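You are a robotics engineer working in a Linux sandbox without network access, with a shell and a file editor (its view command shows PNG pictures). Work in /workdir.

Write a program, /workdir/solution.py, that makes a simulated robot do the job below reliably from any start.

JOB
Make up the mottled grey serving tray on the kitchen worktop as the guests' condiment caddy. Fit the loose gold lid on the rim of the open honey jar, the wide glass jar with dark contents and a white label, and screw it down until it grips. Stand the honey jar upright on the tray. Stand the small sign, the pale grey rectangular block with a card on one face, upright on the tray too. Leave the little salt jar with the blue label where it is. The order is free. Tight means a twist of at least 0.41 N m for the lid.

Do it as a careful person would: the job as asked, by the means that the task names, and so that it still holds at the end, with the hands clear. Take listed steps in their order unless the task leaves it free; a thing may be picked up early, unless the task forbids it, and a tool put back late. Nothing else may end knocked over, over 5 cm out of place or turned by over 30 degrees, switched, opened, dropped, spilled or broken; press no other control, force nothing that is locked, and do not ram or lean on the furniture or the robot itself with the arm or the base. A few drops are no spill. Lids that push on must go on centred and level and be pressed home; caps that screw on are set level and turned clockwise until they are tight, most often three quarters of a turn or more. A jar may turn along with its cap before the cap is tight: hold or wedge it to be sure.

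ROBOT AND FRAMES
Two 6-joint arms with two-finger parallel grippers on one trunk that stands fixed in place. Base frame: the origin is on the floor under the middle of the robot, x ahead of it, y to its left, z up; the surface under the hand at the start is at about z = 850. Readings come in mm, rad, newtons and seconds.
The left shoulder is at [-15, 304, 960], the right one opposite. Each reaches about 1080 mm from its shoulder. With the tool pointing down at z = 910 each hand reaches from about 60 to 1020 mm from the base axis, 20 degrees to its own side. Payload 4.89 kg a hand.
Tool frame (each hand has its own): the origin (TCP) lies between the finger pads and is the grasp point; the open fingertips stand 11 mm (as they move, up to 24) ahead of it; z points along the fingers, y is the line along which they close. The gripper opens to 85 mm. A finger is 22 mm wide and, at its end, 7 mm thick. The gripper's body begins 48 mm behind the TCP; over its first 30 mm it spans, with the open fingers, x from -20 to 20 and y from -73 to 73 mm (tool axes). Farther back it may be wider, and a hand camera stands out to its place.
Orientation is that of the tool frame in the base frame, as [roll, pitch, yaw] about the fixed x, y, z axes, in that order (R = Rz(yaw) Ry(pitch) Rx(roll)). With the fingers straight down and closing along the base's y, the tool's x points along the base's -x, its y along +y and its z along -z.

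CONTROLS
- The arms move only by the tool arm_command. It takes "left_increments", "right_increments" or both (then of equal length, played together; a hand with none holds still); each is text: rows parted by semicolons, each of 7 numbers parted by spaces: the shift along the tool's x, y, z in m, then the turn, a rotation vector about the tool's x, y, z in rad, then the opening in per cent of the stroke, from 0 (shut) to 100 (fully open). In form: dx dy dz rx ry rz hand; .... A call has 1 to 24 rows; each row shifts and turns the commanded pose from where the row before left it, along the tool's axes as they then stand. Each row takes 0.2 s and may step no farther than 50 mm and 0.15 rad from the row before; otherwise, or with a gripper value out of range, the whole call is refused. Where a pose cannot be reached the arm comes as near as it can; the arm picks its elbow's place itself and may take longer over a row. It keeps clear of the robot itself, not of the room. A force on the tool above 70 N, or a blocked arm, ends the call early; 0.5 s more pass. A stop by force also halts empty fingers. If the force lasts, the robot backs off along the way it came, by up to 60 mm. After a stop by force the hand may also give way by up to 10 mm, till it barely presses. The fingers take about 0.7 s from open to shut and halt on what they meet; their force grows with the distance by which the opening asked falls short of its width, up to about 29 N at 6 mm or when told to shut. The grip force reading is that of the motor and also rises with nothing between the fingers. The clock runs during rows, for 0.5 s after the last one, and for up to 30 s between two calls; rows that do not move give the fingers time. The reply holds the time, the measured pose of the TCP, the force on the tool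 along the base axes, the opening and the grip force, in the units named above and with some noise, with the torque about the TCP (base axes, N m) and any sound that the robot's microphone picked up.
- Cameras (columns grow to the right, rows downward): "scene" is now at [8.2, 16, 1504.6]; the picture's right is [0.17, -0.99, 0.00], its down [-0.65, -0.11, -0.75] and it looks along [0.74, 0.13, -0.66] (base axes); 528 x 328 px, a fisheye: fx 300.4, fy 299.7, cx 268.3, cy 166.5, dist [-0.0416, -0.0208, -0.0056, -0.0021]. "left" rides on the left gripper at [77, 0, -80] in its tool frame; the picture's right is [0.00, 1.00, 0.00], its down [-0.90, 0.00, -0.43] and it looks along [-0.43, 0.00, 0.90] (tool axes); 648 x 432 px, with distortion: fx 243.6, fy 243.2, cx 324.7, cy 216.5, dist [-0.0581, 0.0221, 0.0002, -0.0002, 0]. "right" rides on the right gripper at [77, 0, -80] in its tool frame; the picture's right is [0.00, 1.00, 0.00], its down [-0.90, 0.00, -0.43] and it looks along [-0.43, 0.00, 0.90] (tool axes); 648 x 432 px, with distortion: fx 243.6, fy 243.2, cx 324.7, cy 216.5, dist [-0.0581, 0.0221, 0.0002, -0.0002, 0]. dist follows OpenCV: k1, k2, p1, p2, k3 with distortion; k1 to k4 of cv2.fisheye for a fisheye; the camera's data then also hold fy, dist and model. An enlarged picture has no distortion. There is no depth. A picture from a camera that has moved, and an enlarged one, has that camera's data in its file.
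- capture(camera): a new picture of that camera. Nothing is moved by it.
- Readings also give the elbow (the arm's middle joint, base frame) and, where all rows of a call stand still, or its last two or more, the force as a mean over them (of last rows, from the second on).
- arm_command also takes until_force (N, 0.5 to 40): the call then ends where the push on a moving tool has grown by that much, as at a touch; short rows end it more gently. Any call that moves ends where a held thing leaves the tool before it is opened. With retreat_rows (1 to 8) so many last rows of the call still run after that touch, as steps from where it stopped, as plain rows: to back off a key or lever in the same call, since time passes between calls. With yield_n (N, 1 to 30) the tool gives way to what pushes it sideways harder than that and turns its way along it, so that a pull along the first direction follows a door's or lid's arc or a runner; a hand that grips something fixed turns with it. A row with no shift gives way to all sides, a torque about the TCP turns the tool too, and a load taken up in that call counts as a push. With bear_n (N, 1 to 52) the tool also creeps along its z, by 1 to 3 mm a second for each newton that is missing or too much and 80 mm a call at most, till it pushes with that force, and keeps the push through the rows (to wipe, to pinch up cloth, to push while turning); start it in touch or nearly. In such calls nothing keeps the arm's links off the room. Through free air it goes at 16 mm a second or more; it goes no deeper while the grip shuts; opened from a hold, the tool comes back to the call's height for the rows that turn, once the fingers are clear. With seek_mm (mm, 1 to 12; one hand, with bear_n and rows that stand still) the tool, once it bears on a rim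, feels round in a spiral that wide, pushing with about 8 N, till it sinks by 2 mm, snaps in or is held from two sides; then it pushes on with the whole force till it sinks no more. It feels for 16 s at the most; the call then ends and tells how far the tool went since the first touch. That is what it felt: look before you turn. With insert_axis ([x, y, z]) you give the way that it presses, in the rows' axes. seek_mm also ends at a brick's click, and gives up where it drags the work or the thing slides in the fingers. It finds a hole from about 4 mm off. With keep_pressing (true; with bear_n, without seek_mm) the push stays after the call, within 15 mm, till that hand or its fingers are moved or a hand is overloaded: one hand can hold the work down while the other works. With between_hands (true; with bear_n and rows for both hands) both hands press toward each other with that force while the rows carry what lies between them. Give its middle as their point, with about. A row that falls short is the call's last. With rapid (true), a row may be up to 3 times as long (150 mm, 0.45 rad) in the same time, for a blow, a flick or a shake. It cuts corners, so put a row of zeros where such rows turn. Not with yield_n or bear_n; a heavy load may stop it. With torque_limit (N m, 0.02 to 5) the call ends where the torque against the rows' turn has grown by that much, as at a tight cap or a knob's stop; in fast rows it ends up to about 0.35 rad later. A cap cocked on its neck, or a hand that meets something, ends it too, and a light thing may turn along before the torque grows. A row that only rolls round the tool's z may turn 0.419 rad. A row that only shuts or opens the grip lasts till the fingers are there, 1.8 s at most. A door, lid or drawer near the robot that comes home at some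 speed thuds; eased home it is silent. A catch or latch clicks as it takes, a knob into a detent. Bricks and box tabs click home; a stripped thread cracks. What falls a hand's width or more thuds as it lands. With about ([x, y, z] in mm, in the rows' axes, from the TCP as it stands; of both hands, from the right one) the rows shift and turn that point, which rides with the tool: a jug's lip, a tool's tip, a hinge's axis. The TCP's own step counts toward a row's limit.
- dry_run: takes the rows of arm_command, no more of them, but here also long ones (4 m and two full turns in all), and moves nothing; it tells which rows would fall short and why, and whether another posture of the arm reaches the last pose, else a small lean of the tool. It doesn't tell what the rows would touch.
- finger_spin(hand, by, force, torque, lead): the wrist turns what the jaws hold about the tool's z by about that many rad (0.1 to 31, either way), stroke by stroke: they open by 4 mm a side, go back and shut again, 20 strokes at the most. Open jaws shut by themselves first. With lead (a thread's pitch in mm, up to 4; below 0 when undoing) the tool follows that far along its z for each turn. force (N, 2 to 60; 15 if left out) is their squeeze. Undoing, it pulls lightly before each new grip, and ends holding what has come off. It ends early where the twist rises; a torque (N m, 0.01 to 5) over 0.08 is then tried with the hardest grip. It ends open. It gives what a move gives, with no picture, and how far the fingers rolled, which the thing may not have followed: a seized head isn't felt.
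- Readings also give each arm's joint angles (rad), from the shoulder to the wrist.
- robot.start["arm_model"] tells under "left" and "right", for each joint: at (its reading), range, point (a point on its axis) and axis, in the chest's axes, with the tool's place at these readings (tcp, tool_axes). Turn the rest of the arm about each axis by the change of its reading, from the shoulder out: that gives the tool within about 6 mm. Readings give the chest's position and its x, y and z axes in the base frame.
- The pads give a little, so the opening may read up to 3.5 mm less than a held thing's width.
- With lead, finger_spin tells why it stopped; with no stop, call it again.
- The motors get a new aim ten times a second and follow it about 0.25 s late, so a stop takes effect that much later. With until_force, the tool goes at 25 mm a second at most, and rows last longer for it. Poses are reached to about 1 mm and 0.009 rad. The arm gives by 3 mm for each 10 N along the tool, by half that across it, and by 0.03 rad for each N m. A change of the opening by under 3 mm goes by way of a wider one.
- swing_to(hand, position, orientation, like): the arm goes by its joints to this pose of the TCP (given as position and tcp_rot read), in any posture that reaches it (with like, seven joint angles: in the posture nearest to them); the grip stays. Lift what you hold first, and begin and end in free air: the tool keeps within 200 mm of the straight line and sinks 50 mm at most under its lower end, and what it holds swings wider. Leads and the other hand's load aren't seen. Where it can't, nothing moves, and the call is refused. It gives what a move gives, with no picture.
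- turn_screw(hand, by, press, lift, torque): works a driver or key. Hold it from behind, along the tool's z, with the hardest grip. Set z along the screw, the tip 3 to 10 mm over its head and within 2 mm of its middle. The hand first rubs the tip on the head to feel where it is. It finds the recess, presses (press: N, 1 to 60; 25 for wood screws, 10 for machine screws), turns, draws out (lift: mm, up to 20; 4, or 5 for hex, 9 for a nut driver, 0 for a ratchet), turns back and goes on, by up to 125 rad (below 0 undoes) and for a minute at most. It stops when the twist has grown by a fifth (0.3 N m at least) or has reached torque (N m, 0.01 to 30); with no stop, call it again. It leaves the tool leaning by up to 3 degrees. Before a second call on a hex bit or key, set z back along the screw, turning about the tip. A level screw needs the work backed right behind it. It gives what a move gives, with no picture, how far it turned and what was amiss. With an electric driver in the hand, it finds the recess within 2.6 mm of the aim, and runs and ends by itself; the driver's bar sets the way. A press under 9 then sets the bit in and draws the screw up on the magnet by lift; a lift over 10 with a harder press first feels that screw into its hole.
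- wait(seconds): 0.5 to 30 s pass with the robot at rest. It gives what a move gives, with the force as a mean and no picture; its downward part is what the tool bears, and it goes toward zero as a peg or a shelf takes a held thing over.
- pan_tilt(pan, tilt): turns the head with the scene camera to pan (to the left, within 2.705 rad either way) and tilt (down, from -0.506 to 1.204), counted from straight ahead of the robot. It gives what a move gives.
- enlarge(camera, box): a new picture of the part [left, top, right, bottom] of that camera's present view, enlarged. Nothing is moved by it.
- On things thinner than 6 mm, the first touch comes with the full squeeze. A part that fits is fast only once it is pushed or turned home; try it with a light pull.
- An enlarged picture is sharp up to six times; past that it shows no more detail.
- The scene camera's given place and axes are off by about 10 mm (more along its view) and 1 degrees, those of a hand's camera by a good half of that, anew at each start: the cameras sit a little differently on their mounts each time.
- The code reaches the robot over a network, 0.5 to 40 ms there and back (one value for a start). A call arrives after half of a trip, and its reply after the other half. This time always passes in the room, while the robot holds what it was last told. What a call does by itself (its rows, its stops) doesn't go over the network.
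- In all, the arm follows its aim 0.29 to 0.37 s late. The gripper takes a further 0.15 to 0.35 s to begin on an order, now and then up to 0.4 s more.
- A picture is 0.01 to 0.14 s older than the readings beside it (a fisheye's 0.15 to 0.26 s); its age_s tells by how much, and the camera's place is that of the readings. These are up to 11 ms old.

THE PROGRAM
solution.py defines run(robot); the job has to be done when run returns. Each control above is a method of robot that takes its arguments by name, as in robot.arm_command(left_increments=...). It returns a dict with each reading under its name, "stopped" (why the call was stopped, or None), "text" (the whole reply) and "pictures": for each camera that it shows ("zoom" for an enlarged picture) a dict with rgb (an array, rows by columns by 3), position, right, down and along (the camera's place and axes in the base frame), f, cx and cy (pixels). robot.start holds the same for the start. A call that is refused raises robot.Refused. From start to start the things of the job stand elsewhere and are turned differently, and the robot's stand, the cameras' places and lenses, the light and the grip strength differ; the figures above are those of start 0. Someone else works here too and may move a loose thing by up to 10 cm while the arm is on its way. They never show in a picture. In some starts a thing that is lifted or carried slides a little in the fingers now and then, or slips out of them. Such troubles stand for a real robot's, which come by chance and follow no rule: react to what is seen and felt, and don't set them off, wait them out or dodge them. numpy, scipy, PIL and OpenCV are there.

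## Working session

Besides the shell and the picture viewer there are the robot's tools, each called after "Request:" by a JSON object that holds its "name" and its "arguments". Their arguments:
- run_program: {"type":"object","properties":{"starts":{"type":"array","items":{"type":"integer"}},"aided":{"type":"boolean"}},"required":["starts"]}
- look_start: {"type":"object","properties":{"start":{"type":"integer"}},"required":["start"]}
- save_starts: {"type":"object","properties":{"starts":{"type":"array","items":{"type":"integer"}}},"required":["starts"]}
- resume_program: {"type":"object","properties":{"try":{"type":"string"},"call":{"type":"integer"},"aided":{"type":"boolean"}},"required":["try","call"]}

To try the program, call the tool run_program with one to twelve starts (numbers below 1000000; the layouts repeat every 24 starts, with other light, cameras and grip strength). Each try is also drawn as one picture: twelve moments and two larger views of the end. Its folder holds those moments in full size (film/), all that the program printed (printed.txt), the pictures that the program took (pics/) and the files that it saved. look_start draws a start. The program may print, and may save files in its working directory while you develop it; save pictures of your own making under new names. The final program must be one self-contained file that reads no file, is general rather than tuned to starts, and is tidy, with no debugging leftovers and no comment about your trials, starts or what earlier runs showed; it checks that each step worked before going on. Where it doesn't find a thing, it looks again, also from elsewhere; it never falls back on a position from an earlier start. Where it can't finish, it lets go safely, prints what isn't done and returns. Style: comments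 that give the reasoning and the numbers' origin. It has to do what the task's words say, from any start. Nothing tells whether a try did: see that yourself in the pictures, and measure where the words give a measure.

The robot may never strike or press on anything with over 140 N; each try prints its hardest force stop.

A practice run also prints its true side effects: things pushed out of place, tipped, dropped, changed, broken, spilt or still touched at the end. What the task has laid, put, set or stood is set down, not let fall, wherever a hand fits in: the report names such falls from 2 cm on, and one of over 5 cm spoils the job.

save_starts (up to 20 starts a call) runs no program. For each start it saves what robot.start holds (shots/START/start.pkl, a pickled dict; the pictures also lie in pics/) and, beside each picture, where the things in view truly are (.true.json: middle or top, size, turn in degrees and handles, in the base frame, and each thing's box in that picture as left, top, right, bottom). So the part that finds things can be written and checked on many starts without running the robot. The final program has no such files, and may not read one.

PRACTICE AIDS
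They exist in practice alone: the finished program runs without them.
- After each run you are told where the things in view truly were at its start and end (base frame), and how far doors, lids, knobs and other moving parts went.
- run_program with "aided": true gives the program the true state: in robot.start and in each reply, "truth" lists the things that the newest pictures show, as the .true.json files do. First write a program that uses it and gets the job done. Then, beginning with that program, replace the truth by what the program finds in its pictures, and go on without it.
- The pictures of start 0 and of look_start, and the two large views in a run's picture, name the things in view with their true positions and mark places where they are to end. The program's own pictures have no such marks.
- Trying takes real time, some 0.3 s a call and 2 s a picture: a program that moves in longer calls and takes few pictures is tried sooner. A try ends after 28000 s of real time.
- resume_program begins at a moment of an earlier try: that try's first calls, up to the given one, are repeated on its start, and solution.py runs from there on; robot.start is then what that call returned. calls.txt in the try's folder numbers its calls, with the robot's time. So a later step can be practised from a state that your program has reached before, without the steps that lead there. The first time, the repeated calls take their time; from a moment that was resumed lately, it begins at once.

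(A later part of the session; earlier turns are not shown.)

```bash
cd /workdir && ls && cat runs/011_start4/printed.txt | head -150
```

```text
build.sh
dbg.py
ds.py
exp.py
exp_common.py
exp_data.py
explib.py
geo.py
geo2.py
layouts.py
mont.py
pics
plib.py
runs
shots
show.py
solution.py
src
start0
t_balls.py
t_centre.py
t_find.py
t_fp.py
t_ik.py
t_maps.py
t_park.py
t_plain.py
t_prof.py
t_rings.py
t_show.py
t_sign.py
vlib.py
[   0.0] survey 
[   9.1]  dis#1 s: tray w0.87 (53.0,-19.8,0d ±133)
[  11.9]  fol#2 s: tray 0.94 (34.4,-12.3,1d ±120)
[  11.9]  dis#2 s: lid w0.79 (19.7,-11.7 ±73) | salt w0.57 (25.5,-14.7 ±83) | sign w0.91 (24.5,-2.3,-0d ±103) | jar w0.49 (19.7,-7.3 ±84)
[  22.1]  fol#3 r: sign 0.93 (2.9,-3.6,-0d ±24) | jar 0.76 (4.3,-5.3 ±18)
[  24.6]  fol#4 r: sign 0.94 (3.1,-3.8,-0d ±23) | jar 0.77 (2.9,-4.0 ±17)
[  24.6]   pinpoint jar 3.1,-4.4 ±16.4 cam [-0.2  0.3 -2.9  0.  -0.  -0. ]
[  33.1]  fol#5 r: tray 0.75 (1.9,-0.2,1d ±21) | lid 0.93 (0.8,-0.8 ±12) | salt 0.67 (1.3,-1.1 ±15) | jar 0.81 (-1.1,0.9 ±4)
[  35.7]  fol#6 r: tray 0.75 (1.4,0.3,0d ±19) | lid 0.94 (0.5,-0.2 ±11) | salt 0.64 (0.2,-0.7 ±15) | jar 0.72 (-0.4,0.6 ±3)
[  35.7]   pinpoint jar -0.3,-0.0 ±0.4 cam [ 1.8  3.6  0.8 -0.2  0.1 -0.1]
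[  40.2]  fol#7 r: tray 0.70 (2.4,1.4,0d ±13)
[  43.8]  fol#8 r: tray 0.91 (2.5,1.2,0d ±10) | lid 0.98 (0.8,0.4 ±7) | salt 0.80 (0.5,-0.5 ±8) | jar 0.61 (-0.3,-0.0 ±0)
[  43.8] stand_on_tray sign 
[  52.0]  fol#9 r: tray 0.16 (2.4,1.0,0d ±10) | sign 0.99 (-1.2,0.1,-0d ±7)
[  52.0] take sign right tilt 40 ahead 0 heading 50 [947.8 -38.9 947.1]
[  58.8]    arm r {'until_force': 5.0} at [948.3 -38.2 946.6] F [ 0.  -0.2  0.2] M [0.0, 0.04, 0.0] gap 85.4 
Setback: the right fingers shut to 44 mm, not 40.
[  62.1] make_safe 
[  71.1] stand_on_tray sign 
[  79.8]  fol#10 r: tray 0.15 (2.4,1.0,0d ±10) | sign 0.99 (-0.0,-0.0,-0d ±6)
[  79.8] take sign right tilt 40 ahead 0 heading 50 [948.  -39.  947.1]
[  87.6]    arm r {'until_force': 5.0} at [947.  -37.9 946. ] F [-0.3  0.3  0.7] M [-0.01, -0.01, 0.0] gap 84.7 
Setback: the right fingers shut to 45 mm, not 40.
[  90.9] make_safe 
[  99.8] stand_on_tray sign 
[ 108.6]  fol#11 r: tray 0.15 (2.3,0.9,0d ±10) | sign 0.99 (0.1,-0.1,-0d ±5)
[ 108.6] take sign right tilt 40 ahead 0 heading 50 [948.1 -39.1 947.1]
[ 116.4]    arm r {'until_force': 5.0} at [946.7 -37.8 947.1] F [-0.6 -0.4  0.6] M [-0.04, -0.01, 0.06] gap 85.4 
Setback: the right fingers shut to 45 mm, not 40.
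[ 119.9] make_safe 
[ 128.9] stand_on_tray sign 
[ 137.8]  fol#12 r: tray 0.15 (2.3,0.9,0d ±10) | sign 0.99 (-0.8,-0.2,-0d ±4)
[ 137.8] take sign right tilt 40 ahead 0 heading 50 [948.2 -39.2 947.1]
[ 145.6]    arm r {'until_force': 5.0} at [947.8 -38.4 947.2] F [-0.6  0.3 -0.1] M [0.01, 0.02, -0.02] gap 84.9 
Setback: the right fingers shut to 45 mm, not 40.
[ 149.2] make_safe 
[ 158.9] stand_on_tray sign 
[ 167.8]  fol#13 r: tray 0.15 (2.3,0.9,0d ±10) | sign 0.99 (-0.8,-0.2,-0d ±4)
[ 167.8] take sign right tilt 40 ahead 0 heading 50 [948.2 -39.2 947.1]
[ 175.6]    arm r {'until_force': 5.0} at [947.8 -38.7 947.3] F [ 0.  -0.1 -0.1] M [-0.04, -0.02, -0.04] gap 85.2 
Setback: the right fingers shut to 45 mm, not 40.
[ 178.0] make_safe 
[ 186.9] stand_on_tray sign 
[ 195.9]  fol#14 r: tray 0.16 (2.3,0.9,0d ±10) | sign 0.99 (0.1,-0.2,1d ±4)
[ 195.9] take sign right tilt 40 ahead 0 heading 50 [948.1 -39.2 947.1]
[ 203.7]    arm r {'until_force': 5.0} at [948.2 -38.8 947.6] F [-0.7  0.2 -0.3] M [0.0, -0.01, -0.01] gap 85.2 
Setback: the right fingers shut to 45 mm, not 40.
[ 205.9] make_safe 
[ 214.8] fit_lid 
[ 214.8] pick_lid 
[ 219.3]  fol#15 r: tray 0.26 (2.4,0.9,0d ±10) | lid 0.97 (0.6,0.0 ±5) | salt 0.54/w0.54 (0.4,-0.2 ±7)
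[ 219.3]   pinpoint lid 0.5,-0.3 ±0.8 cam [ 1.8  4.2  0.3 -0.1  0.1 -0.1]
[ 223.4]  fol#16 r: lid 0.95 (0.5,-0.3 ±1) | salt 0.56 (0.2,-0.5 ±6) | jar 0.48 (-0.3,-0.0 ±0)
[ 223.4] take lid right tilt 0 ahead 0 heading 150 [ 686.5 -290.3  872. ]
[ 229.7]    arm r {'until_force': 5.0} at [ 685.7 -290.   872.7] F [-0.3  0.1 -1.3] M [0.03, -0.01, -0.03] gap 84.4 
[ 232.9]   took: gap 59.8 grip force 29.9 ahead -0.3 height 21.4
[ 247.8]  fol#17 r: salt 0.19 (0.2,-0.5 ±6) | jar 0.73 (-0.3,-0.0 ±0)
[ 247.8]   pinpoint jar -0.3,-0.1 ±0.4 cam [ 1.8  4.3  0.3 -0.1  0.1 -0.1]
[ 247.8] seat_lid [ 802.4 -129.   959.4]
[ 257.3]    arm r {'until_force': 3.0} at [ 801.7 -128.9  959.9] F [ 0.  -0.6 -0.5] M [0.06, -0.03, 0.01] gap 59.8 ose now lies on the row's line, as far along as the tool got
[ 258.8]    arm r {'bear_n': 9.0} at [ 801.4 -129.2  959.8] F [-1.5 -1.4  8.7] M [0.13, 0.01, 0.03] gap 59.8 
[ 258.8]   seat_lid -> True {'lid': ([803.0, -129.0, 946.0], 151.0, 1), 'jar': ([802.0, -130.0, 898.0], -20.0, 0), 'sign': ([948.0, -39.0, 907.0], -131.0, 0)}
[ 263.5]    arm r {'bear_n': 9.0, 'torque_limit': 0.3} at [ 801.7 -129.1  956.8] F [-1.4 -0.6  9.3] M [0.03, 0.09, 0.11] gap 59.8 
[ 267.7]   fit_lid -> None {'lid': ([802.0, -128.0, 943.0], -146.0, 0), 'jar': ([802.0, -128.0, 898.0], -69.0, 0), 'sign': ([948.0, -39.0, 907.0], -131.0, 0)}
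[ 267.7] tighten 
[ 278.1]  fol#18 r: salt 0.06 (0.2,-0.4 ±6) | jar 0.90 (-0.1,-0.7 ±4)
[ 278.1]   pinpoint jar 0.0,-1.9 ±0.7 cam [ 1.7  4.3  0.3 -0.1  0.1 -0.1]
[ 281.0]  fol#19 r: salt 0.40 (0.3,-0.6 ±5) | sign 0.98 (-0.0,-0.3,1d ±4) | jar 0.74 (0.0,-1.9 ±1)
[ 285.4]    twist 0.007 heading -41.8 F [-0.9  1.1 -0.4] rel 283.0
[ 291.4]    arm r {'until_force': 5.0} at [ 801.9 -130.8  954.8] F [ 0.5  0.6 -0.3] M [-0.02, 0.03, 0.0] gap 85.0 
[ 299.9]    swi l  at [ 609.5  241.  1095.3] F [-1.  -0.5  0.6] M [0.0, -0.02, 0.03] gap 85.3 
[ 304.9]  fol#20 l: salt 0.40/w0.40 (0.4,-0.6 ±5) | sign 0.65/w0.65 (-0.1,-0.5,0d ±4) | jar 0.50/w0.50 (0.0,-0.9 ±1)
[ 311.8]    arm l {'until_force': 5.0} at [ 800.7 -130.2  889.8] F [-0.1 -0.3 -0.4] M [0.01, -0.03, -0.02] gap 85.3 
[ 319.1]    twist -0.002 heading -41.3 F [ 0.1 -0.1  2.7] rel 283.0
[ 320.1]    arm r {'torque_limit': 0.2} at [ 802.4 -129.4  955.9] F [-0.1 -0.5  0.9] M [-0.01, 0.01, -0.26] gap 58.9 the amount asked; the commanded pose is now the measured one
[ 324.1]    twist -0.190 heading -42.0 F [0.6 0.  0.2] rel 282.0
[ 325.1]    arm r {'torque_limit': 0.2} at [ 802.4 -129.5  955.9] F [ 1.4 -0.1  0.4] M [-0.01, 0.06, -0.3] gap 58.9 the amount asked; the commanded pose is now the measured one
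[ 329.2]    twist -0.247 heading -43.0 F [ 0.5  0.5 -0.1] rel 282.0
[ 330.2]    arm r {'torque_limit': 0.2} at [ 802.3 -129.4  955.9] F [0.3 0.4 0.6] M [0.02, 0.04, -0.26] gap 58.9 the amount asked; the commanded pose is now the measured one
[ 334.2]    twist -0.230 heading -44.2 F [ 0.3 -0.3  0.2] rel 281.0
[ 335.3]    arm r {'torque_limit': 0.2} at [ 802.2 -129.4  955.9] F [-0.6  0.8  1.4] M [0.08, 0.01, -0.25] gap 58.9 the amount asked; the commanded pose is now the measured one
[ 339.3]    twist -0.128 heading -45.2 F [-0.3  0.5  0.1] rel 281.0
[ 340.4]    arm r {'torque_limit': 0.2} at [ 802.2 -129.4  955.9] F [ 2.  -0.5  0.1] M [-0.02, 0.01, -0.37] gap 58.9 the amount asked; the commanded pose is now the measured one
[ 344.4]    twist -0.200 heading -46.3 F [ 1.1 -0.2  0.3] rel 280.0
[ 345.4]    arm r {'torque_limit': 0.2} at [ 802.1 -129.4  955.9] F [ 0.8 -0.5  0.2] M [0.0, -0.02, -0.38] gap 58.9 the amount asked; the commanded pose is now the measured one
[ 349.5]    twist -0.177 heading -47.4 F [-1.2 -0.6  0.5] rel 279.0
[ 350.5]    arm r {'torque_limit': 0.2} at [ 802.1 -129.3  955.9] F [ 0.9 -0.4 -0.5] M [-0.02, 0.04, -0.43] gap 58.9 the amount asked; the commanded pose is now the measured one
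[ 354.6]    twist -0.163 heading -48.4 F [1. 1. 0.] rel 279.0
[ 355.6]    arm r {'torque_limit': 0.2} at [ 801.9 -129.1  955.9] F [-1.1  0.1 -0.3] M [0.0, 0.05, -0.07] gap 58.9 the amount asked; the commanded pose is now the measured one
[ 359.6]    twist -0.077 heading -49.4 F [-0.3  0.   0.1] rel 278.0
[ 360.6]    arm r {'torque_limit': 0.2} at [ 801.9 -129.1  955.9] F [ 0.2  0.  -0.8] M [0.02, 0.0, -0.04] gap 58.9 the amount asked; the commanded pose is now the measured one
[ 364.7]    twist -0.163 heading -50.6 F [0.5 0.2 0.8] rel 278.0
[ 365.8]    arm r {'torque_limit': 0.2} at [ 801.6 -129.1  955.9] F [0.3 0.3 0.4] M [0.01, 0.02, -0.03] gap 58.9 the amount asked; the commanded pose is now the measured one
[ 369.8]    twist -0.110 heading -51.8 F [ 0.1 -0.2  0.8] rel 277.0
[ 370.9]    arm r {'torque_limit': 0.2} at [ 801.4 -129.   955.9] F [ 1.1  0.  -0.1] M [-0.02, 0.01, -0.09] gap 58.9 the amount asked; the commanded pose is now the measured one
[ 374.9]    twist -0.282 heading -52.9 F [ 0.8  1.3 -0.1] rel 277.0
[ 376.0]    arm r {'torque_limit': 0.2} at [ 801.2 -129.   955.9] F [-0.1  0.4  0.4] M [-0.04, -0.02, -0.18] gap 58.9 the amount asked; the commanded pose is now the measured one
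[ 380.0]    twist -0.167 heading -54.1 F [0.3 0.4 1. ] rel 275.0
[ 381.1]    arm r {'torque_limit': 0.2} at [ 800.9 -129.2  955.9] F [ 0.  -0.5 -0.5] M [0.03, -0.02, -0.09] gap 58.9 the amount asked; the commanded pose is now the measured one
[ 385.1]    twist -0.110 heading -55.2 F [ 0.2 -0.7  0.3] rel 274.0
[ 386.2]    arm r {'torque_limit': 0.2} at [ 800.6 -129.1  955.9] F [ 0.2  0.5 -0.2] M [0.0, 0.02, -0.14] gap 58.9 the amount asked; the commanded pose is now the measured one
[ 390.2]    twist -0.258 heading -56.4 F [ 0.1 -1.1 -0.1] rel 274.0
[ 391.3]    arm r {'torque_limit': 0.2} at [ 800.4 -129.1  955.9] F [ 0.2  0.4 -0.3] M [0.0, 0.0, -0.02] gap 58.9 the amount asked; the commanded pose is now the measured one
[ 395.3]    twist -0.092 heading -57.5 F [ 0.5 -0.1  0.2] rel 274.0
[ 396.4]    arm r {'torque_limit': 0.2} at [ 800.5 -128.7  955.8] F [-0.2 -0.8 -0.3] M [0.02, -0.01, -0.03] gap 58.9 the amount asked; the commanded pose is now the measured one
[ 400.4]    twist -0.045 heading -58.4 F [-0.1 -0.2  0.2] rel 274.0
[ 401.4]    arm r {'torque_limit': 0.2} at [ 800.2 -128.7  955.8] F [-0.7  0.1  0.1] M [0.01, -0.03, -0.05] gap 58.9 the amount asked; the commanded pose is now the measured one
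[ 405.4]    twist -0.120 heading -59.3 F [ 1.6 -0.1  0.4] rel 273.0
[ 406.5]    arm r {'torque_limit': 0.2} at [ 799.6 -128.7  955.5] F [-0.2  0.5  0.8] M [0.01, 0.01, -0.03] gap 58.9 the amount asked; the commanded pose is now the measured one
[ 410.5]    twist -0.142 heading -60.4 F [ 1.1 -0.4  0.6] rel 272.0
[ 411.6]    arm r {'torque_limit': 0.2} at [ 799.5 -128.6  955.5] F [-0.1  0.   0.9] M [-0.02, 0.01, -0.07] gap 58.9 the amount asked; the commanded pose is now the measured one
[ 415.6]    twist -0.300 heading -61.6 F [-0.2  0.1 -0.5] rel 271.0
[ 416.8]    arm r {'torque_limit': 0.2} at [ 799.3 -128.3  955.4] F [ 0.4  0.5 -0.4] M [0.0, -0.03, -0.03] gap 58.3 the amount asked; the commanded pose is now the measured one
[ 420.8]    twist -0.038 heading -62.9 F [ 0.5  0.2 -0.9] rel 271.0
[ 421.8]    arm r {'torque_limit': 0.2} at [ 799.  -128.1  955.6] F [ 0.1 -0.7  0.5] M [-0.02, 0.0, 0.03] gap 58.3 the amount asked; the commanded pose is now the measured one
[ 425.8]    twist 0.010 heading -63.5 F [-1.   0.3  0.1] rel 271.0
[ 426.8]    arm r {'torque_limit': 0.2} at [ 798.6 -128.   955.6] F [-0.8  0.   0.7] M [-0.03, 0.03, 0.04] gap 58.3 the amount asked; the commanded pose is now the measured one
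[ 430.8]    twist 0.033 heading -63.8 F [-0.6 -0.7  0.2] rel 271.0
[ 431.8]    arm r {'torque_limit': 0.2} at [ 798.3 -128.   955.7] F [-0.9  0.6  1. ] M [-0.02, 0.02, 0.03] gap 58.3 the amount asked; the commanded pose is now the measured one
[ 435.8]    twist 0.025 heading -64.2 F [-0.9  0.  -0.4] rel 271.0
[ 436.8]    arm r {'torque_limit': 0.2} at [ 798.1 -128.   955.6] F [ 0.   0.4 -0.3] M [-0.01, 0.01, 0.03] gap 58.3 the amount asked; the commanded pose is now the measured one
[ 440.8]    twist 0.010 heading -64.5 F [-0.5 -0.4  0.9] rel 271.0
[ 441.8]    arm r {'torque_limit': 0.2} at [ 797.6 -128.1  955.6] F [-0.9 -0.6  0.6] M [-0.03, -0.03, 0.01] gap 58.5 the amount asked; the commanded pose is now the measured one
[ 445.8]    twist 0.005 heading -64.9 F [0.2 0.6 0.2] rel 271.0
[ 446.8]    arm r {'torque_limit': 0.2} at [ 797.3 -128.   955.6] F [-0.9  0.5  0.3] M [-0.01, -0.03, 0.06] gap 58.5 the amount asked; the commanded pose is now the measured one
[ 450.8]    twist 0.000 heading -65.4 F [ 0.  -0.9 -1. ] rel 271.0
[ 451.8]    arm r {'torque_limit': 0.2} at [ 797.1 -127.8  955.4] F [ 0.1 -0.1  0.6] M [-0.03, 0.03, 0.06] gap 58.5 the amount asked; the commanded pose is now the measured one
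[ 455.8]    twist 0.030 heading -65.8 F [-0.1 -0.4 -0.7] rel 271.0
[ 456.8]    arm r {'torque_limit': 0.2} at [ 796.8 -127.8  955.4] F [-0.6  0.1  0.7] M [0.03, 0.0, 0.06] gap 58.5 the amount asked; the commanded pose is now the measured one
[ 460.8]    twist 0.020 heading -66.1 F [-0.3  0.1  0. ] rel 271.0
[ 461.8]    arm r {'torque_limit': 0.2} at [ 796.3 -127.8  955.5] F [-1.9  0.1 -0.1] M [0.01, 0.0, 0.05] gap 58.5 the amount asked; the commanded pose is now the measured one
[ 465.8]    twist 0.003 heading -66.5 F [ 0.5 -0.3  1.1] rel 270.0
[ 466.8]    arm r {'torque_limit': 0.2} at [ 796.  -127.8  955.5] F [-0.6 -0.3  1. ] M [-0.01, 0.04, 0.03] gap 58.5 the amount asked; the commanded pose is now the measured one
[ 470.8]    twist 0.008 heading -66.9 F [ 0.7  0.3 -0.8] rel 271.0
[ 471.8]    arm r {'torque_limit': 0.2} at [ 795.5 -127.7  955.4] F [-0.7  0.4  0.6] M [0.0, -0.01, 0.05] gap 58.5 the amount asked; the commanded pose is now the measured one
[ 475.8]    twist 0.005 heading -67.3 F [-0.1 -0.2  0.1] rel 271.0
[ 476.8]    arm r {'torque_limit': 0.2} at [ 795.1 -127.7  955.4] F [-0.3  0.2 -0.5] M [-0.01, 0.05, 0.05] gap 58.5 the amount asked; the commanded pose is now the measured one
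[ 480.8]    twist 0.015 heading -67.7 F [0.3 0.2 0. ] rel 270.0
[ 481.8]    arm r {'torque_limit': 0.2} at [ 795.1 -127.4  955.5] F [-1.1  0.1  1.1] M [0.01, -0.01, 0.03] gap 58.5 the amount asked; the commanded pose is now the measured one
[ 485.8]    twist 0.013 heading -68.1 F [0.1 0.9 0.8] rel 271.0
[ 486.8]    arm r {'torque_limit': 0.2} at [ 794.6 -127.2  955.5] F [-1.5  0.   0.4] M [0.0, 0.02, -0.02] gap 58.5 the amount asked; the commanded pose is now the measured one
[ 490.8]    twist 0.003 heading -68.6 F [-0.5 -0.7 -0.2] rel 271.0
[ 491.8]    arm r {'torque_limit': 0.2} at [ 794.1 -127.3  955.5] F [ 0.2  0.3 -0.1] M [0.02, -0.01, -0.01] gap 58.5 the amount asked; the commanded pose is now the measured one
[ 495.8]    twist -0.003 heading -68.9 F [-0.4  0.6  0.2] rel 270.0
[ 496.8]    arm r {'torque_limit': 0.2} at [ 793.7 -127.2  955.5] F [-0.3 -0.8  0. ] M [0.0, 0.02, 0.01] gap 58.5 the amount asked; the commanded pose is now the measured one
[ 500.8]    twist 0.013 heading -69.3 F [-0.4  0.  -0.4] rel 271.0
[ 501.8]    arm r {'torque_limit': 0.2} at [ 793.5 -127.2  955.5] F [-1.4 -0.2  0.6] M [0.0, 0.0, -0.01] gap 58.5 the amount asked; the commanded pose is now the measured one
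[ 505.8]    twist 0.023 heading -69.7 F [-0.4  0.2  0.3] rel 271.0
[ 506.8]    arm r {'torque_limit': 0.2} at [ 793.  -126.9  955.5] F [-1.6  0.5 -0.7] M [-0.02, 0.01, -0.01] gap 58.5 the amount asked; the commanded pose is now the measured one
[ 510.8]    twist 0.030 heading -70.0 F [-1.6  0.2 -0.6] rel 270.0
```

```bash
cd /workdir && cat src/a_head.py src/b_arm.py src/c_motion.py
```

```text
"""Make up the condiment caddy: close the honey jar, then stand it and the sign on the tray.

Lengths are in mm, angles in rad, forces in N and twists in N m, all in the base frame.

A hand pose is (x, y, z, heading, tilt). The fingers always close along a level line, so
that what they hold stays upright. The heading is the side on which the hand camera stands
out; a positive tilt leans the fingers toward that side, which turns the camera up.
"""
from collections import Counter
from dataclasses import dataclass, replace

import cv2
import numpy as np
from scipy.spatial.transform import Rotation

WORKTOP = 850.0                 # height of the worktop, as given with the job
TRAY_FLOOR = WORKTOP + 7.0      # the tray's bottom is 7 mm thick
UP = np.array([0.0, 0.0, 1.0])

# Outer sizes of the things: length, width, height. The jar's height includes its lid.
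SIZE = {
    "tray": (260.0, 420.0, 16.0),
    "sign": (120.0, 40.0, 115.0),
    "jar": (70.0, 70.0, 100.0),
    "lid": (60.0, 60.0, 14.0),
    "salt": (44.0, 44.0, 85.0),
}
ROUND = ("jar", "lid", "salt")
CORNER = {"tray": 62.0, "sign": 0.0, **{kind: SIZE[kind][0] / 2 for kind in ROUND}}     # radii


class Setback(Exception):
    """A step did not work; the hands are made safe and the scene is looked at afresh."""


def wrap(angle):
    return (angle + np.pi) % (2 * np.pi) - np.pi


def ramp(values, zero_at, one_at):
    return np.clip((values - zero_at) / (one_at - zero_at), 0, 1)


def level(angle):
    """Level unit vectors at these bearings."""
    return np.stack([np.cos(angle), np.sin(angle), np.zeros_like(angle)], -1)


def bearing(vector):
    return np.arctan2(vector[..., 1], vector[..., 0])


def grid(*axes):
    """Every combination of the given values, one to a row."""
    return np.stack(np.meshgrid(*axes, indexing="ij"), -1).reshape(-1, len(axes)).astype(float)


@dataclass
class Thing:
    """An upright thing: the middle of its foot, the bearing of its length, and how far off that may be."""
    kind: str
    x: float
    y: float
    z: float = WORKTOP
    yaw: float = 0.0
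    error: float = 0.0

    @property
    def foot(self):
        return np.array([self.x, self.y, self.z])

    @property
    def top(self):
        return self.z + SIZE[self.kind][2]

    @property
    def outline(self):
        """Points round the foot and round the top."""
        length, width, height = SIZE[self.kind]
        if self.kind in ROUND:
            ring = length / 2 * level(np.arange(12) * np.pi / 6)
        else:
            ring = grid(np.linspace(-0.5, 0.5, 7) * length, [-width / 2, width / 2]) @ level(self.yaw + np.r_[0, np.pi / 2])
        return self.foot + np.concatenate([ring, ring + height * UP])

    def beyond_edge(self, points):
        """Level distance of points from the thing's footprint; below zero inside it."""
        own = np.abs((points - self.foot) @ level(self.yaw + np.r_[0, np.pi / 2]).T)
        own = own - np.array(SIZE[self.kind][:2]) / 2 + CORNER[self.kind]
        return box_distance(own[..., 0], own[..., 1]) - CORNER[self.kind]

    def distance(self, points):
        """The least distance that points may have from the thing; below zero inside it."""
        return box_distance(self.beyond_edge(points) - self.error, points[..., 2] - self.top)


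def box_distance(a, b):
    """Joins the distances beyond two faces that are square to each other."""
    return np.hypot(np.maximum(a, 0), np.maximum(b, 0)) + np.minimum(np.maximum(a, b), 0)


# ---------------------------------------------------------------------------- the arms

# Link lengths as arm_model gives them: upper arm, forearm, the wrist's sideways offset,
# the wrist link, and from the wrist's centre to the TCP.
UPPER_ARM, FOREARM, OFFSET, WRIST, HAND = 425.0, 392.0, 134.0, 100.0, 242.0
STROKE = 85.0                   # the gripper's full opening
SPARE_REACH = 10.0              # arm_model is good to 6 mm, and a straight elbow is unsteady
SPARE_TURN = 0.06               # kept from the ends of each joint's range
CLEAR, ROOMY = 6.0, 30.0        # the least planned gap to anything, and the gap that is aimed for
HIGH = WORKTOP + 175.0          # TCP height at which the hand passes over all the things


def tool_axes(poses):
    """Rotation matrices (tool x, y, z as columns) of hand poses."""
    ahead = level(poses[..., 3])
    cos, sin = np.cos(poses[..., 4:5]), np.sin(poses[..., 4:5])
    x, z = ahead * cos + UP * sin, ahead * sin - UP * cos
    return np.stack([x, np.cross(z, x), z], -1)


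def shifted(poses, by):
    moved = np.array(poses, float)
    moved[..., :3] += by
    return moved


def backed(poses, distance):
    """The poses drawn back along the fingers."""
    return shifted(poses, -distance * tool_axes(poses)[..., 2])


def raised(poses, height=HIGH):
    return shifted(poses, np.maximum(height - poses[..., 2:3], 0) * UP)


def tip_reach(gap):
    """How far the fingertips stand ahead of the TCP: 11 mm open, 24 mm shut, on a 57 mm link."""
    return np.sqrt(57.0 ** 2 - (gap / 2 - 5.0) ** 2) - 32.0


def hand_balls(gap):
    """Balls (x, y, z, radius in tool axes) that enclose the hand; the fingers come first."""
    pad, tip = gap / 2 + 4, tip_reach(gap)
    fingers = [(x, s * pad, z, 5.0) for s in (-1, 1) for x in (-7, 7) for z in (tip - 5, tip - 18)]
    links = [(0, s * y, z, r) for s in (-1, 1)
             for y, z, r in ((pad + 9, tip - 38, 14), (pad + 12, -48, 16), (56, -70, 18))]
    palm = [(x, y, -56, 8.0) for x in (-13, 0, 13) for y in (-24, 0, 24)]
    body = [(0, 0, -82, 27)] + [(0, 0, z, 41) for z in (-115, -145, -180, -210)]
    camera = [(80, 0, -90, 26), (55, 0, -115, 14)]
    return np.array(fingers + links + palm + body + camera, float)


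FINGER_BALLS = 14               # so many of hand_balls belong to the fingers and their links


def through(*poses):
    """Poses at close steps along straight lines through the given ones."""
    path = [np.array([poses[0]], float)]
    for a, b in zip(poses, poses[1:]):
        steps = max(np.linalg.norm(b[:3] - a[:3]) / 12.0, np.abs(b[3:] - a[3:]).max() / 0.07, 1)
        path.append(np.linspace(a, b, int(np.ceil(steps)) + 1)[1:])
    return np.concatenate(path)


class Kinematics:
    """Closed-form joint angles of one arm, for planning many poses at once.

    The elbow is always up. With the wrist unflipped the arm reaches farthest with the tool
    pointing down; flipped, the wrist lies above a level tool and so clears the worktop.
    """

    def __init__(self, start, side):
        model = start["arm_model"][side]
        self.base = np.array(start["chest position"]) + model["point"][0]
        self.range = np.array(model["range"])
        self.mirror = 1.0 if side == "right" else -1.0

    def solve(self, poses, flipped=False):
        """Joint angles, the reach left over (below zero: no solution) and balls round the arm."""
        axes = tool_axes(poses)
        x, z = axes[..., 0], axes[..., 2]
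        centre = poses[..., :3] - HAND * z - self.base
        radius = np.maximum(np.hypot(centre[..., 0], centre[..., 1]), OFFSET + 1)
        azimuth = bearing(centre) - self.mirror * np.arcsin(OFFSET / radius)
        out, aside = level(azimuth), self.mirror * level(azimuth + np.pi / 2)
        sign = -1.0 if flipped else 1.0
        pitch = sign * np.arccos(np.clip((z * aside).sum(-1), -1, 1))
        lean = np.arctan2(-sign * z[..., 2], sign * (z * out).sum(-1))
        link = out * np.sin(lean)[..., None] + UP * np.cos(lean)[..., None]
        wrist = centre - WRIST * link - OFFSET * aside
        span = np.linalg.norm(wrist, axis=-1)
        bend = np.arccos(np.clip((span ** 2 - UPPER_ARM ** 2 - FOREARM ** 2)
                                 / (2 * UPPER_ARM * FOREARM), -1, 1))
        lift = (np.arctan2((wrist * out).sum(-1), wrist[..., 2])
                - np.arctan2(FOREARM * np.sin(bend), UPPER_ARM + FOREARM * np.cos(bend)))
        middle = self.range[4].mean()
        nod = wrap(lift + bend + np.pi / 2 - lean - middle) + middle
        roll = self.mirror * np.arctan2((np.cross(x, link) * z).sum(-1), -(x * link).sum(-1))
        joints = np.stack([self.mirror * azimuth, lift, 0 * lift, bend, nod, pitch, roll], -1)

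        room = np.minimum(joints - self.range[:, 0], self.range[:, 1] - joints)
        within = np.delete(room, 2, -1).min(-1) > SPARE_TURN        # joint 3 is a dummy
        # Near a straight wrist, or near the base axis, small steps need large joint turns.
        steady = (np.abs(np.sin(pitch)) > 0.35) & (radius > 280)
        spare = np.where(within & steady, UPPER_ARM + FOREARM - span - SPARE_REACH, -1.0)

        elbow = UPPER_ARM * (out * np.sin(lift)[..., None] + UP * np.cos(lift)[..., None])
        parts = [(centre - 15 * z, 50), (centre + 25 * link, 44), (centre - 55 * link, 46),
                 (centre - WRIST * link, 60), (wrist + 65 * aside, 46), (wrist, 62),
                 (elbow, 75), (elbow + 150 * aside, 80)]
        parts += [(wrist + (elbow - wrist) * k / 6, 48) for k in range(1, 6)]
        places = np.stack([place for place, _ in parts], -2) + self.base
        return joints, spare, (places, np.array([size for _, size in parts], float))


# Wall cupboards hang 470 mm above the worktop, from about 980 mm from the robot's axis on.
HEADROOM, HEADROOM_FROM = WORKTOP + 455.0, 940.0
FAST, GENTLE, CREEP = (40.0, 0.13), (18.0, 0.08), (2.0, 0.02)   # mm and rad to a row of 0.2 s
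STILL = [[0.0] * 6]


@dataclass
class Balls:
    """An arm as an obstacle."""
    places: np.ndarray
    radii: np.ndarray

    def distance(self, points):
        """Distance of points from the nearest ball; far ones are only known to be far."""
        flat = points.reshape(-1, 3)
        outside = np.maximum(np.maximum(flat.min(0) - self.places, self.places - flat.max(0)), 0)
        least = np.full(points.shape[:-1], 150.0)
        near = np.linalg.norm(outside, axis=1) - self.radii < 150
        for place, radius in zip(self.places[near], self.radii[near]):
            least = np.minimum(least, np.linalg.norm(points - place, axis=-1) - radius)
        return least


class Link:
    """The robot's controls, with the newest readings at hand."""

    def __init__(self, robot):
        self.robot = robot
        self.readings = robot.start

    def call(self, control, **arguments):
        try:
            reply = getattr(self.robot, control)(**arguments)
        except self.robot.Refused as refusal:
            raise Setback(f"{control} was refused: {refusal}") from refusal
        if "time_s" in reply:
            self.readings = reply
        return reply


class Arm:
    """Moves one arm and checks poses for it."""

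    def __init__(self, link, side):
        self.link, self.side = link, side
        self.kinematics = Kinematics(link.robot.start, side)
        self.opening = STROKE       # the gap that the fingers were last told
        # At rest the hand hangs 440 mm from the arm's base, 28 degrees outward: there
        # neither hand nor elbow stands between the head camera and the worktop.
        outward = -self.kinematics.mirror * np.radians(28)
        x, y, _ = self.kinematics.base + 440 * level(outward)
        self.rest = np.array([x, y, HIGH + 20, outward + np.pi, 0.0])
        self.resting = self.body(self.rest, STROKE)
        # The wrist flips in the free air straight ahead of the arm's base. Flipped, the hand
        # points 50 degrees inward, away from the tap.
        centre = self.kinematics.base + [400, 0, 200]
        self.flipping = {False: np.array([*centre[:2], HIGH + 70, self.rest[3], 0.0]),
                         True: backed(np.array([*centre, self.kinematics.mirror * np.radians(50), 1.3]), -HAND)}

    def reading(self, name):
        return np.array(self.link.readings[f"{self.side}_{name}"], float)

    @property
    def axes(self):
        return Rotation.from_euler("xyz", self.reading("tcp_rot")).as_matrix()

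    @property
    def pose(self):
        axes = self.axes
        return np.array([*self.reading("position"), np.arctan2(axes[0, 1], -axes[1, 1]),
                         np.arctan2(axes[2, 0], -axes[2, 2])])

    @property
    def flipped(self):
        return bool(self.reading("joint angles")[5] < 0)

    @property
    def gap(self):
        return float(self.reading("finger_gap"))

    def holds(self, width):
        """Whether the shut fingers are on something that wide; the pads give by up to 3.5 mm."""
        return -5.0 < self.gap - width < 3.5

    def balls(self, poses, hand, flipped=None):
        """Joint angles, spare reach, and the places and radii of the hand's and arm's balls."""
        flipped = self.flipped if flipped is None else flipped
        joints, spare, (places, radii) = self.kinematics.solve(poses, flipped)
        carried = poses[..., None, :3] + hand[:, :3] @ np.swapaxes(tool_axes(poses), -1, -2)
        return joints, spare, np.concatenate([carried, places], -2), np.r_[hand[:, 3], radii]

    def body(self, pose=None, gap=None):
        """The arm as an obstacle, by default as it stands."""
        hand = hand_balls(self.gap if gap is None else gap)
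        return Balls(*self.balls(self.pose if pose is None else pose, hand)[2:])

    def room(self, poses, obstacles, hand, flipped=None):
        """The least gap to anything at each pose; below zero where the pose is out of reach.

        The fingers may come near the worktop. Balls without a radius are the outline of a
        carried thing, which may touch both worktop and tray.
        """
        flipped = self.flipped if flipped is None else flipped
        room = np.full(len(poses), -1.0)
        reached = self.kinematics.solve(poses, flipped)[1] > 0
        if reached.any():
            _, _, places, radii = self.balls(poses[reached], hand, flipped)
            carried = np.where(radii == 0, np.inf, 0)
            over = places[..., 2] - radii - WORKTOP + carried
            over[:, :FINGER_BALLS] += ROOMY
            outside = np.hypot(places[..., 0], places[..., 1]) + radii - HEADROOM_FROM
            gaps = np.minimum(over, np.maximum(HEADROOM - places[..., 2] - radii, -outside) + ROOMY / 2)
            for obstacle in obstacles:
                exempt = carried if getattr(obstacle, "kind", None) == "tray" else 0
                gaps = np.minimum(gaps, obstacle.distance(places) - radii + exempt)
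            room[reached] = gaps.min(-1)
        return room

    def strain(self, stages, obstacles, hand, flipped=None):
        """A cost for each of many choices that take the hand through several poses.

        It is 0 for a roomy choice, about 1 for a tight one and infinite for an impossible one.
        """
        cost = np.zeros(len(stages[0]))
        for poses in stages:
            left = np.isfinite(cost)
            joints, spare, _ = self.kinematics.solve(poses[left], self.flipped if flipped is None else flipped)
            room = self.room(poses[left], obstacles, hand, flipped)
            tight = (1.5 * ramp(room, ROOMY, 0) ** 2 + 0.5 * ramp(spare, 25, 0)
                     + 0.5 * ramp(np.abs(joints[:, 6]), 2.6, 3.0))
            cost[left] = np.where(room >= CLEAR, np.maximum(cost[left], tight), np.inf)
        return cost

    def roll(self, poses):
        """The last joint's angle at the poses; it grows as a hand that points down turns clockwise."""
        return self.kinematics.mirror * self.kinematics.solve(poses, self.flipped)[0][..., 6]

    def unwound(self, poses, flipped=None):
        """The poses with whole turns added to their headings so that the last joint stays in range."""
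        poses = np.array(poses, float)
        joints = self.kinematics.solve(poses, self.flipped if flipped is None else flipped)[0]
        expected = self.kinematics.mirror * (joints[:, 0] - joints[:, 6])
        expected += poses[0, 3] - expected[0]
        poses[:, 3] = expected + wrap(poses[:, 3] - expected)
        return poses

    def way_cost(self, poses, obstacles, hand, flipped=None):
        """A cost for the straight lines through the poses; infinite unless they are clear and in reach."""
        flipped = self.flipped if flipped is None else flipped
        path = through(*self.unwound(poses, flipped))
        joints, spare, _ = self.kinematics.solve(path, flipped)
        # The first few poses are where the hand is anyway; no joint may jump round its end.
        if (spare[3:] <= 0).any() or np.abs(np.diff(joints, axis=0)).max() > 0.5:
            return np.inf
        room = self.room(path, obstacles, hand, flipped)
        # A hand that stands tight already may still leave, as long as it comes no closer.
        if room.min() < min(CLEAR, room[0]) - 1.0:
            return np.inf
        return (0.02 + 0.3 * ramp(room, ROOMY, 0) ** 2).sum()

    def passes(self, *arguments, **options):
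        return np.isfinite(self.way_cost(*arguments, **options))

    def move(self, *poses, pace=FAST, **options):
        """Goes through the poses, easing in and out of each. Returns why it stopped, if it did."""
        stops = self.unwound([self.pose, *poses])
        position, axes = stops[0, :3], self.axes
        for a, b in zip(stops, stops[1:]):
            even = max(np.linalg.norm(b[:3] - a[:3]) / pace[0], np.linalg.norm(b[3:] - a[3:]) / pace[1])
            # The first and last rows are half as long as the others.
            steps = np.r_[0.5, np.ones(int(np.ceil(max(even - 1, 0)))), 0.5]
            rows = []
            for pose in a + np.outer(np.cumsum(steps) / steps.sum(), b - a):
                following = tool_axes(pose)
                rows.append([*(axes.T @ (pose[:3] - position) / 1000),
                             *Rotation.from_matrix(axes.T @ following).as_rotvec()])
                position, axes = pose[:3], following
            stopped = self.play(rows, **options)
            if stopped:
                return stopped
        return None

    def play(self, rows, **options):
        """Sends rows of shifts and turns, 24 to a call. Returns why it stopped, if it did."""
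        percent = 100 * self.opening / STROKE
        lines = [" ".join(f"{value:.6f}" for value in (*row, percent)) for row in rows]
        for first in range(0, len(lines), 24):
            increments = {f"{self.side}_increments": "; ".join(lines[first:first + 24])}
            stopped = self.link.call("arm_command", **increments, **options)["stopped"]
            if stopped:
                return stopped
        return None

    def go(self, *poses, pace=FAST, within=None, **options):
        """Moves, and insists on arriving; with within (mm), corrects what is left over."""
        for _ in range(3):
            stopped = self.move(*poses, pace=pace, **options)
            miss = np.linalg.norm(self.pose[:3] - poses[-1][:3])
            if stopped or miss > 12:
                raise Setback(f"the {self.side} hand stopped {miss:.0f} mm short: {stopped}")
            if within is None or miss < within:
                return
            poses = poses[-1:]

    def twist(self):
        """The twist on the tool about the upright. One reading is good to 0.02 N m, so four are taken."""
        return np.mean([self.link.call("wait", seconds=0.5)[f"{self.side}_moment"][2] for _ in range(4)])

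    def fingers(self, gap):
        self.opening = float(np.clip(gap, 0, STROKE))
        self.play(STILL)

    def travel(self, goal, obstacles, hand=None, pace=FAST):
        """Goes to a pose over the top of the things, by way of the arm's easy middle if need be."""
        hand = hand_balls(self.opening) if hand is None else hand
        here = self.pose
        if np.linalg.norm(here[:3] - goal[:3]) < 1 and np.abs(wrap(here[3:] - goal[3:])).max() < 0.01:
            return
        inner = [[self.drawn_in(pose, by) for by in (0, 80, 200)] for pose in (here, goal)]
        ways = [[goal]] if min(here[2], goal[2]) >= HIGH - 55 or np.linalg.norm(here[:2] - goal[:2]) < 30 else []
        ways += [[a, b, goal] for a in inner[0] for b in inner[1]]
        ways = [[pose for last, pose in zip([here, *way], way) if np.abs(pose - last).max() > 0.001] for way in ways]
        costs = [self.way_cost([here, *way], obstacles, hand) + 0.2 * len(way) for way in ways]
        if not np.isfinite(min(costs)):
            raise Setback(f"no clear way for the {self.side} hand")
        self.go(*ways[np.argmin(costs)], pace=pace)

    def drawn_in(self, pose, by):
        """The pose raised over the things and drawn toward the arm's base."""
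        return shifted(raised(pose), -by * level(bearing(pose[:3] - self.kinematics.base)))

    def flip(self, flipped, obstacles):
        """Puts the wrist into one of its two postures."""
        if self.flipped == flipped:
            return
        self.travel(self.flipping[self.flipped], obstacles)
        pose = self.flipping[flipped]
        if self.room(pose[None], obstacles, hand_balls(STROKE), flipped)[0] < 2 * ROOMY:
            raise Setback(f"no room for the {self.side} wrist to flip")
        self.link.call("swing_to", hand=self.side, position=pose[:3].tolist(),
                       orientation=Rotation.from_matrix(tool_axes(pose)).as_euler("xyz").tolist(),
                       like=self.kinematics.solve(pose, flipped)[0].tolist())
        if self.flipped != flipped or np.linalg.norm(self.pose[:3] - pose[:3]) > 12:
            raise Setback(f"the {self.side} wrist did not change its posture")
```

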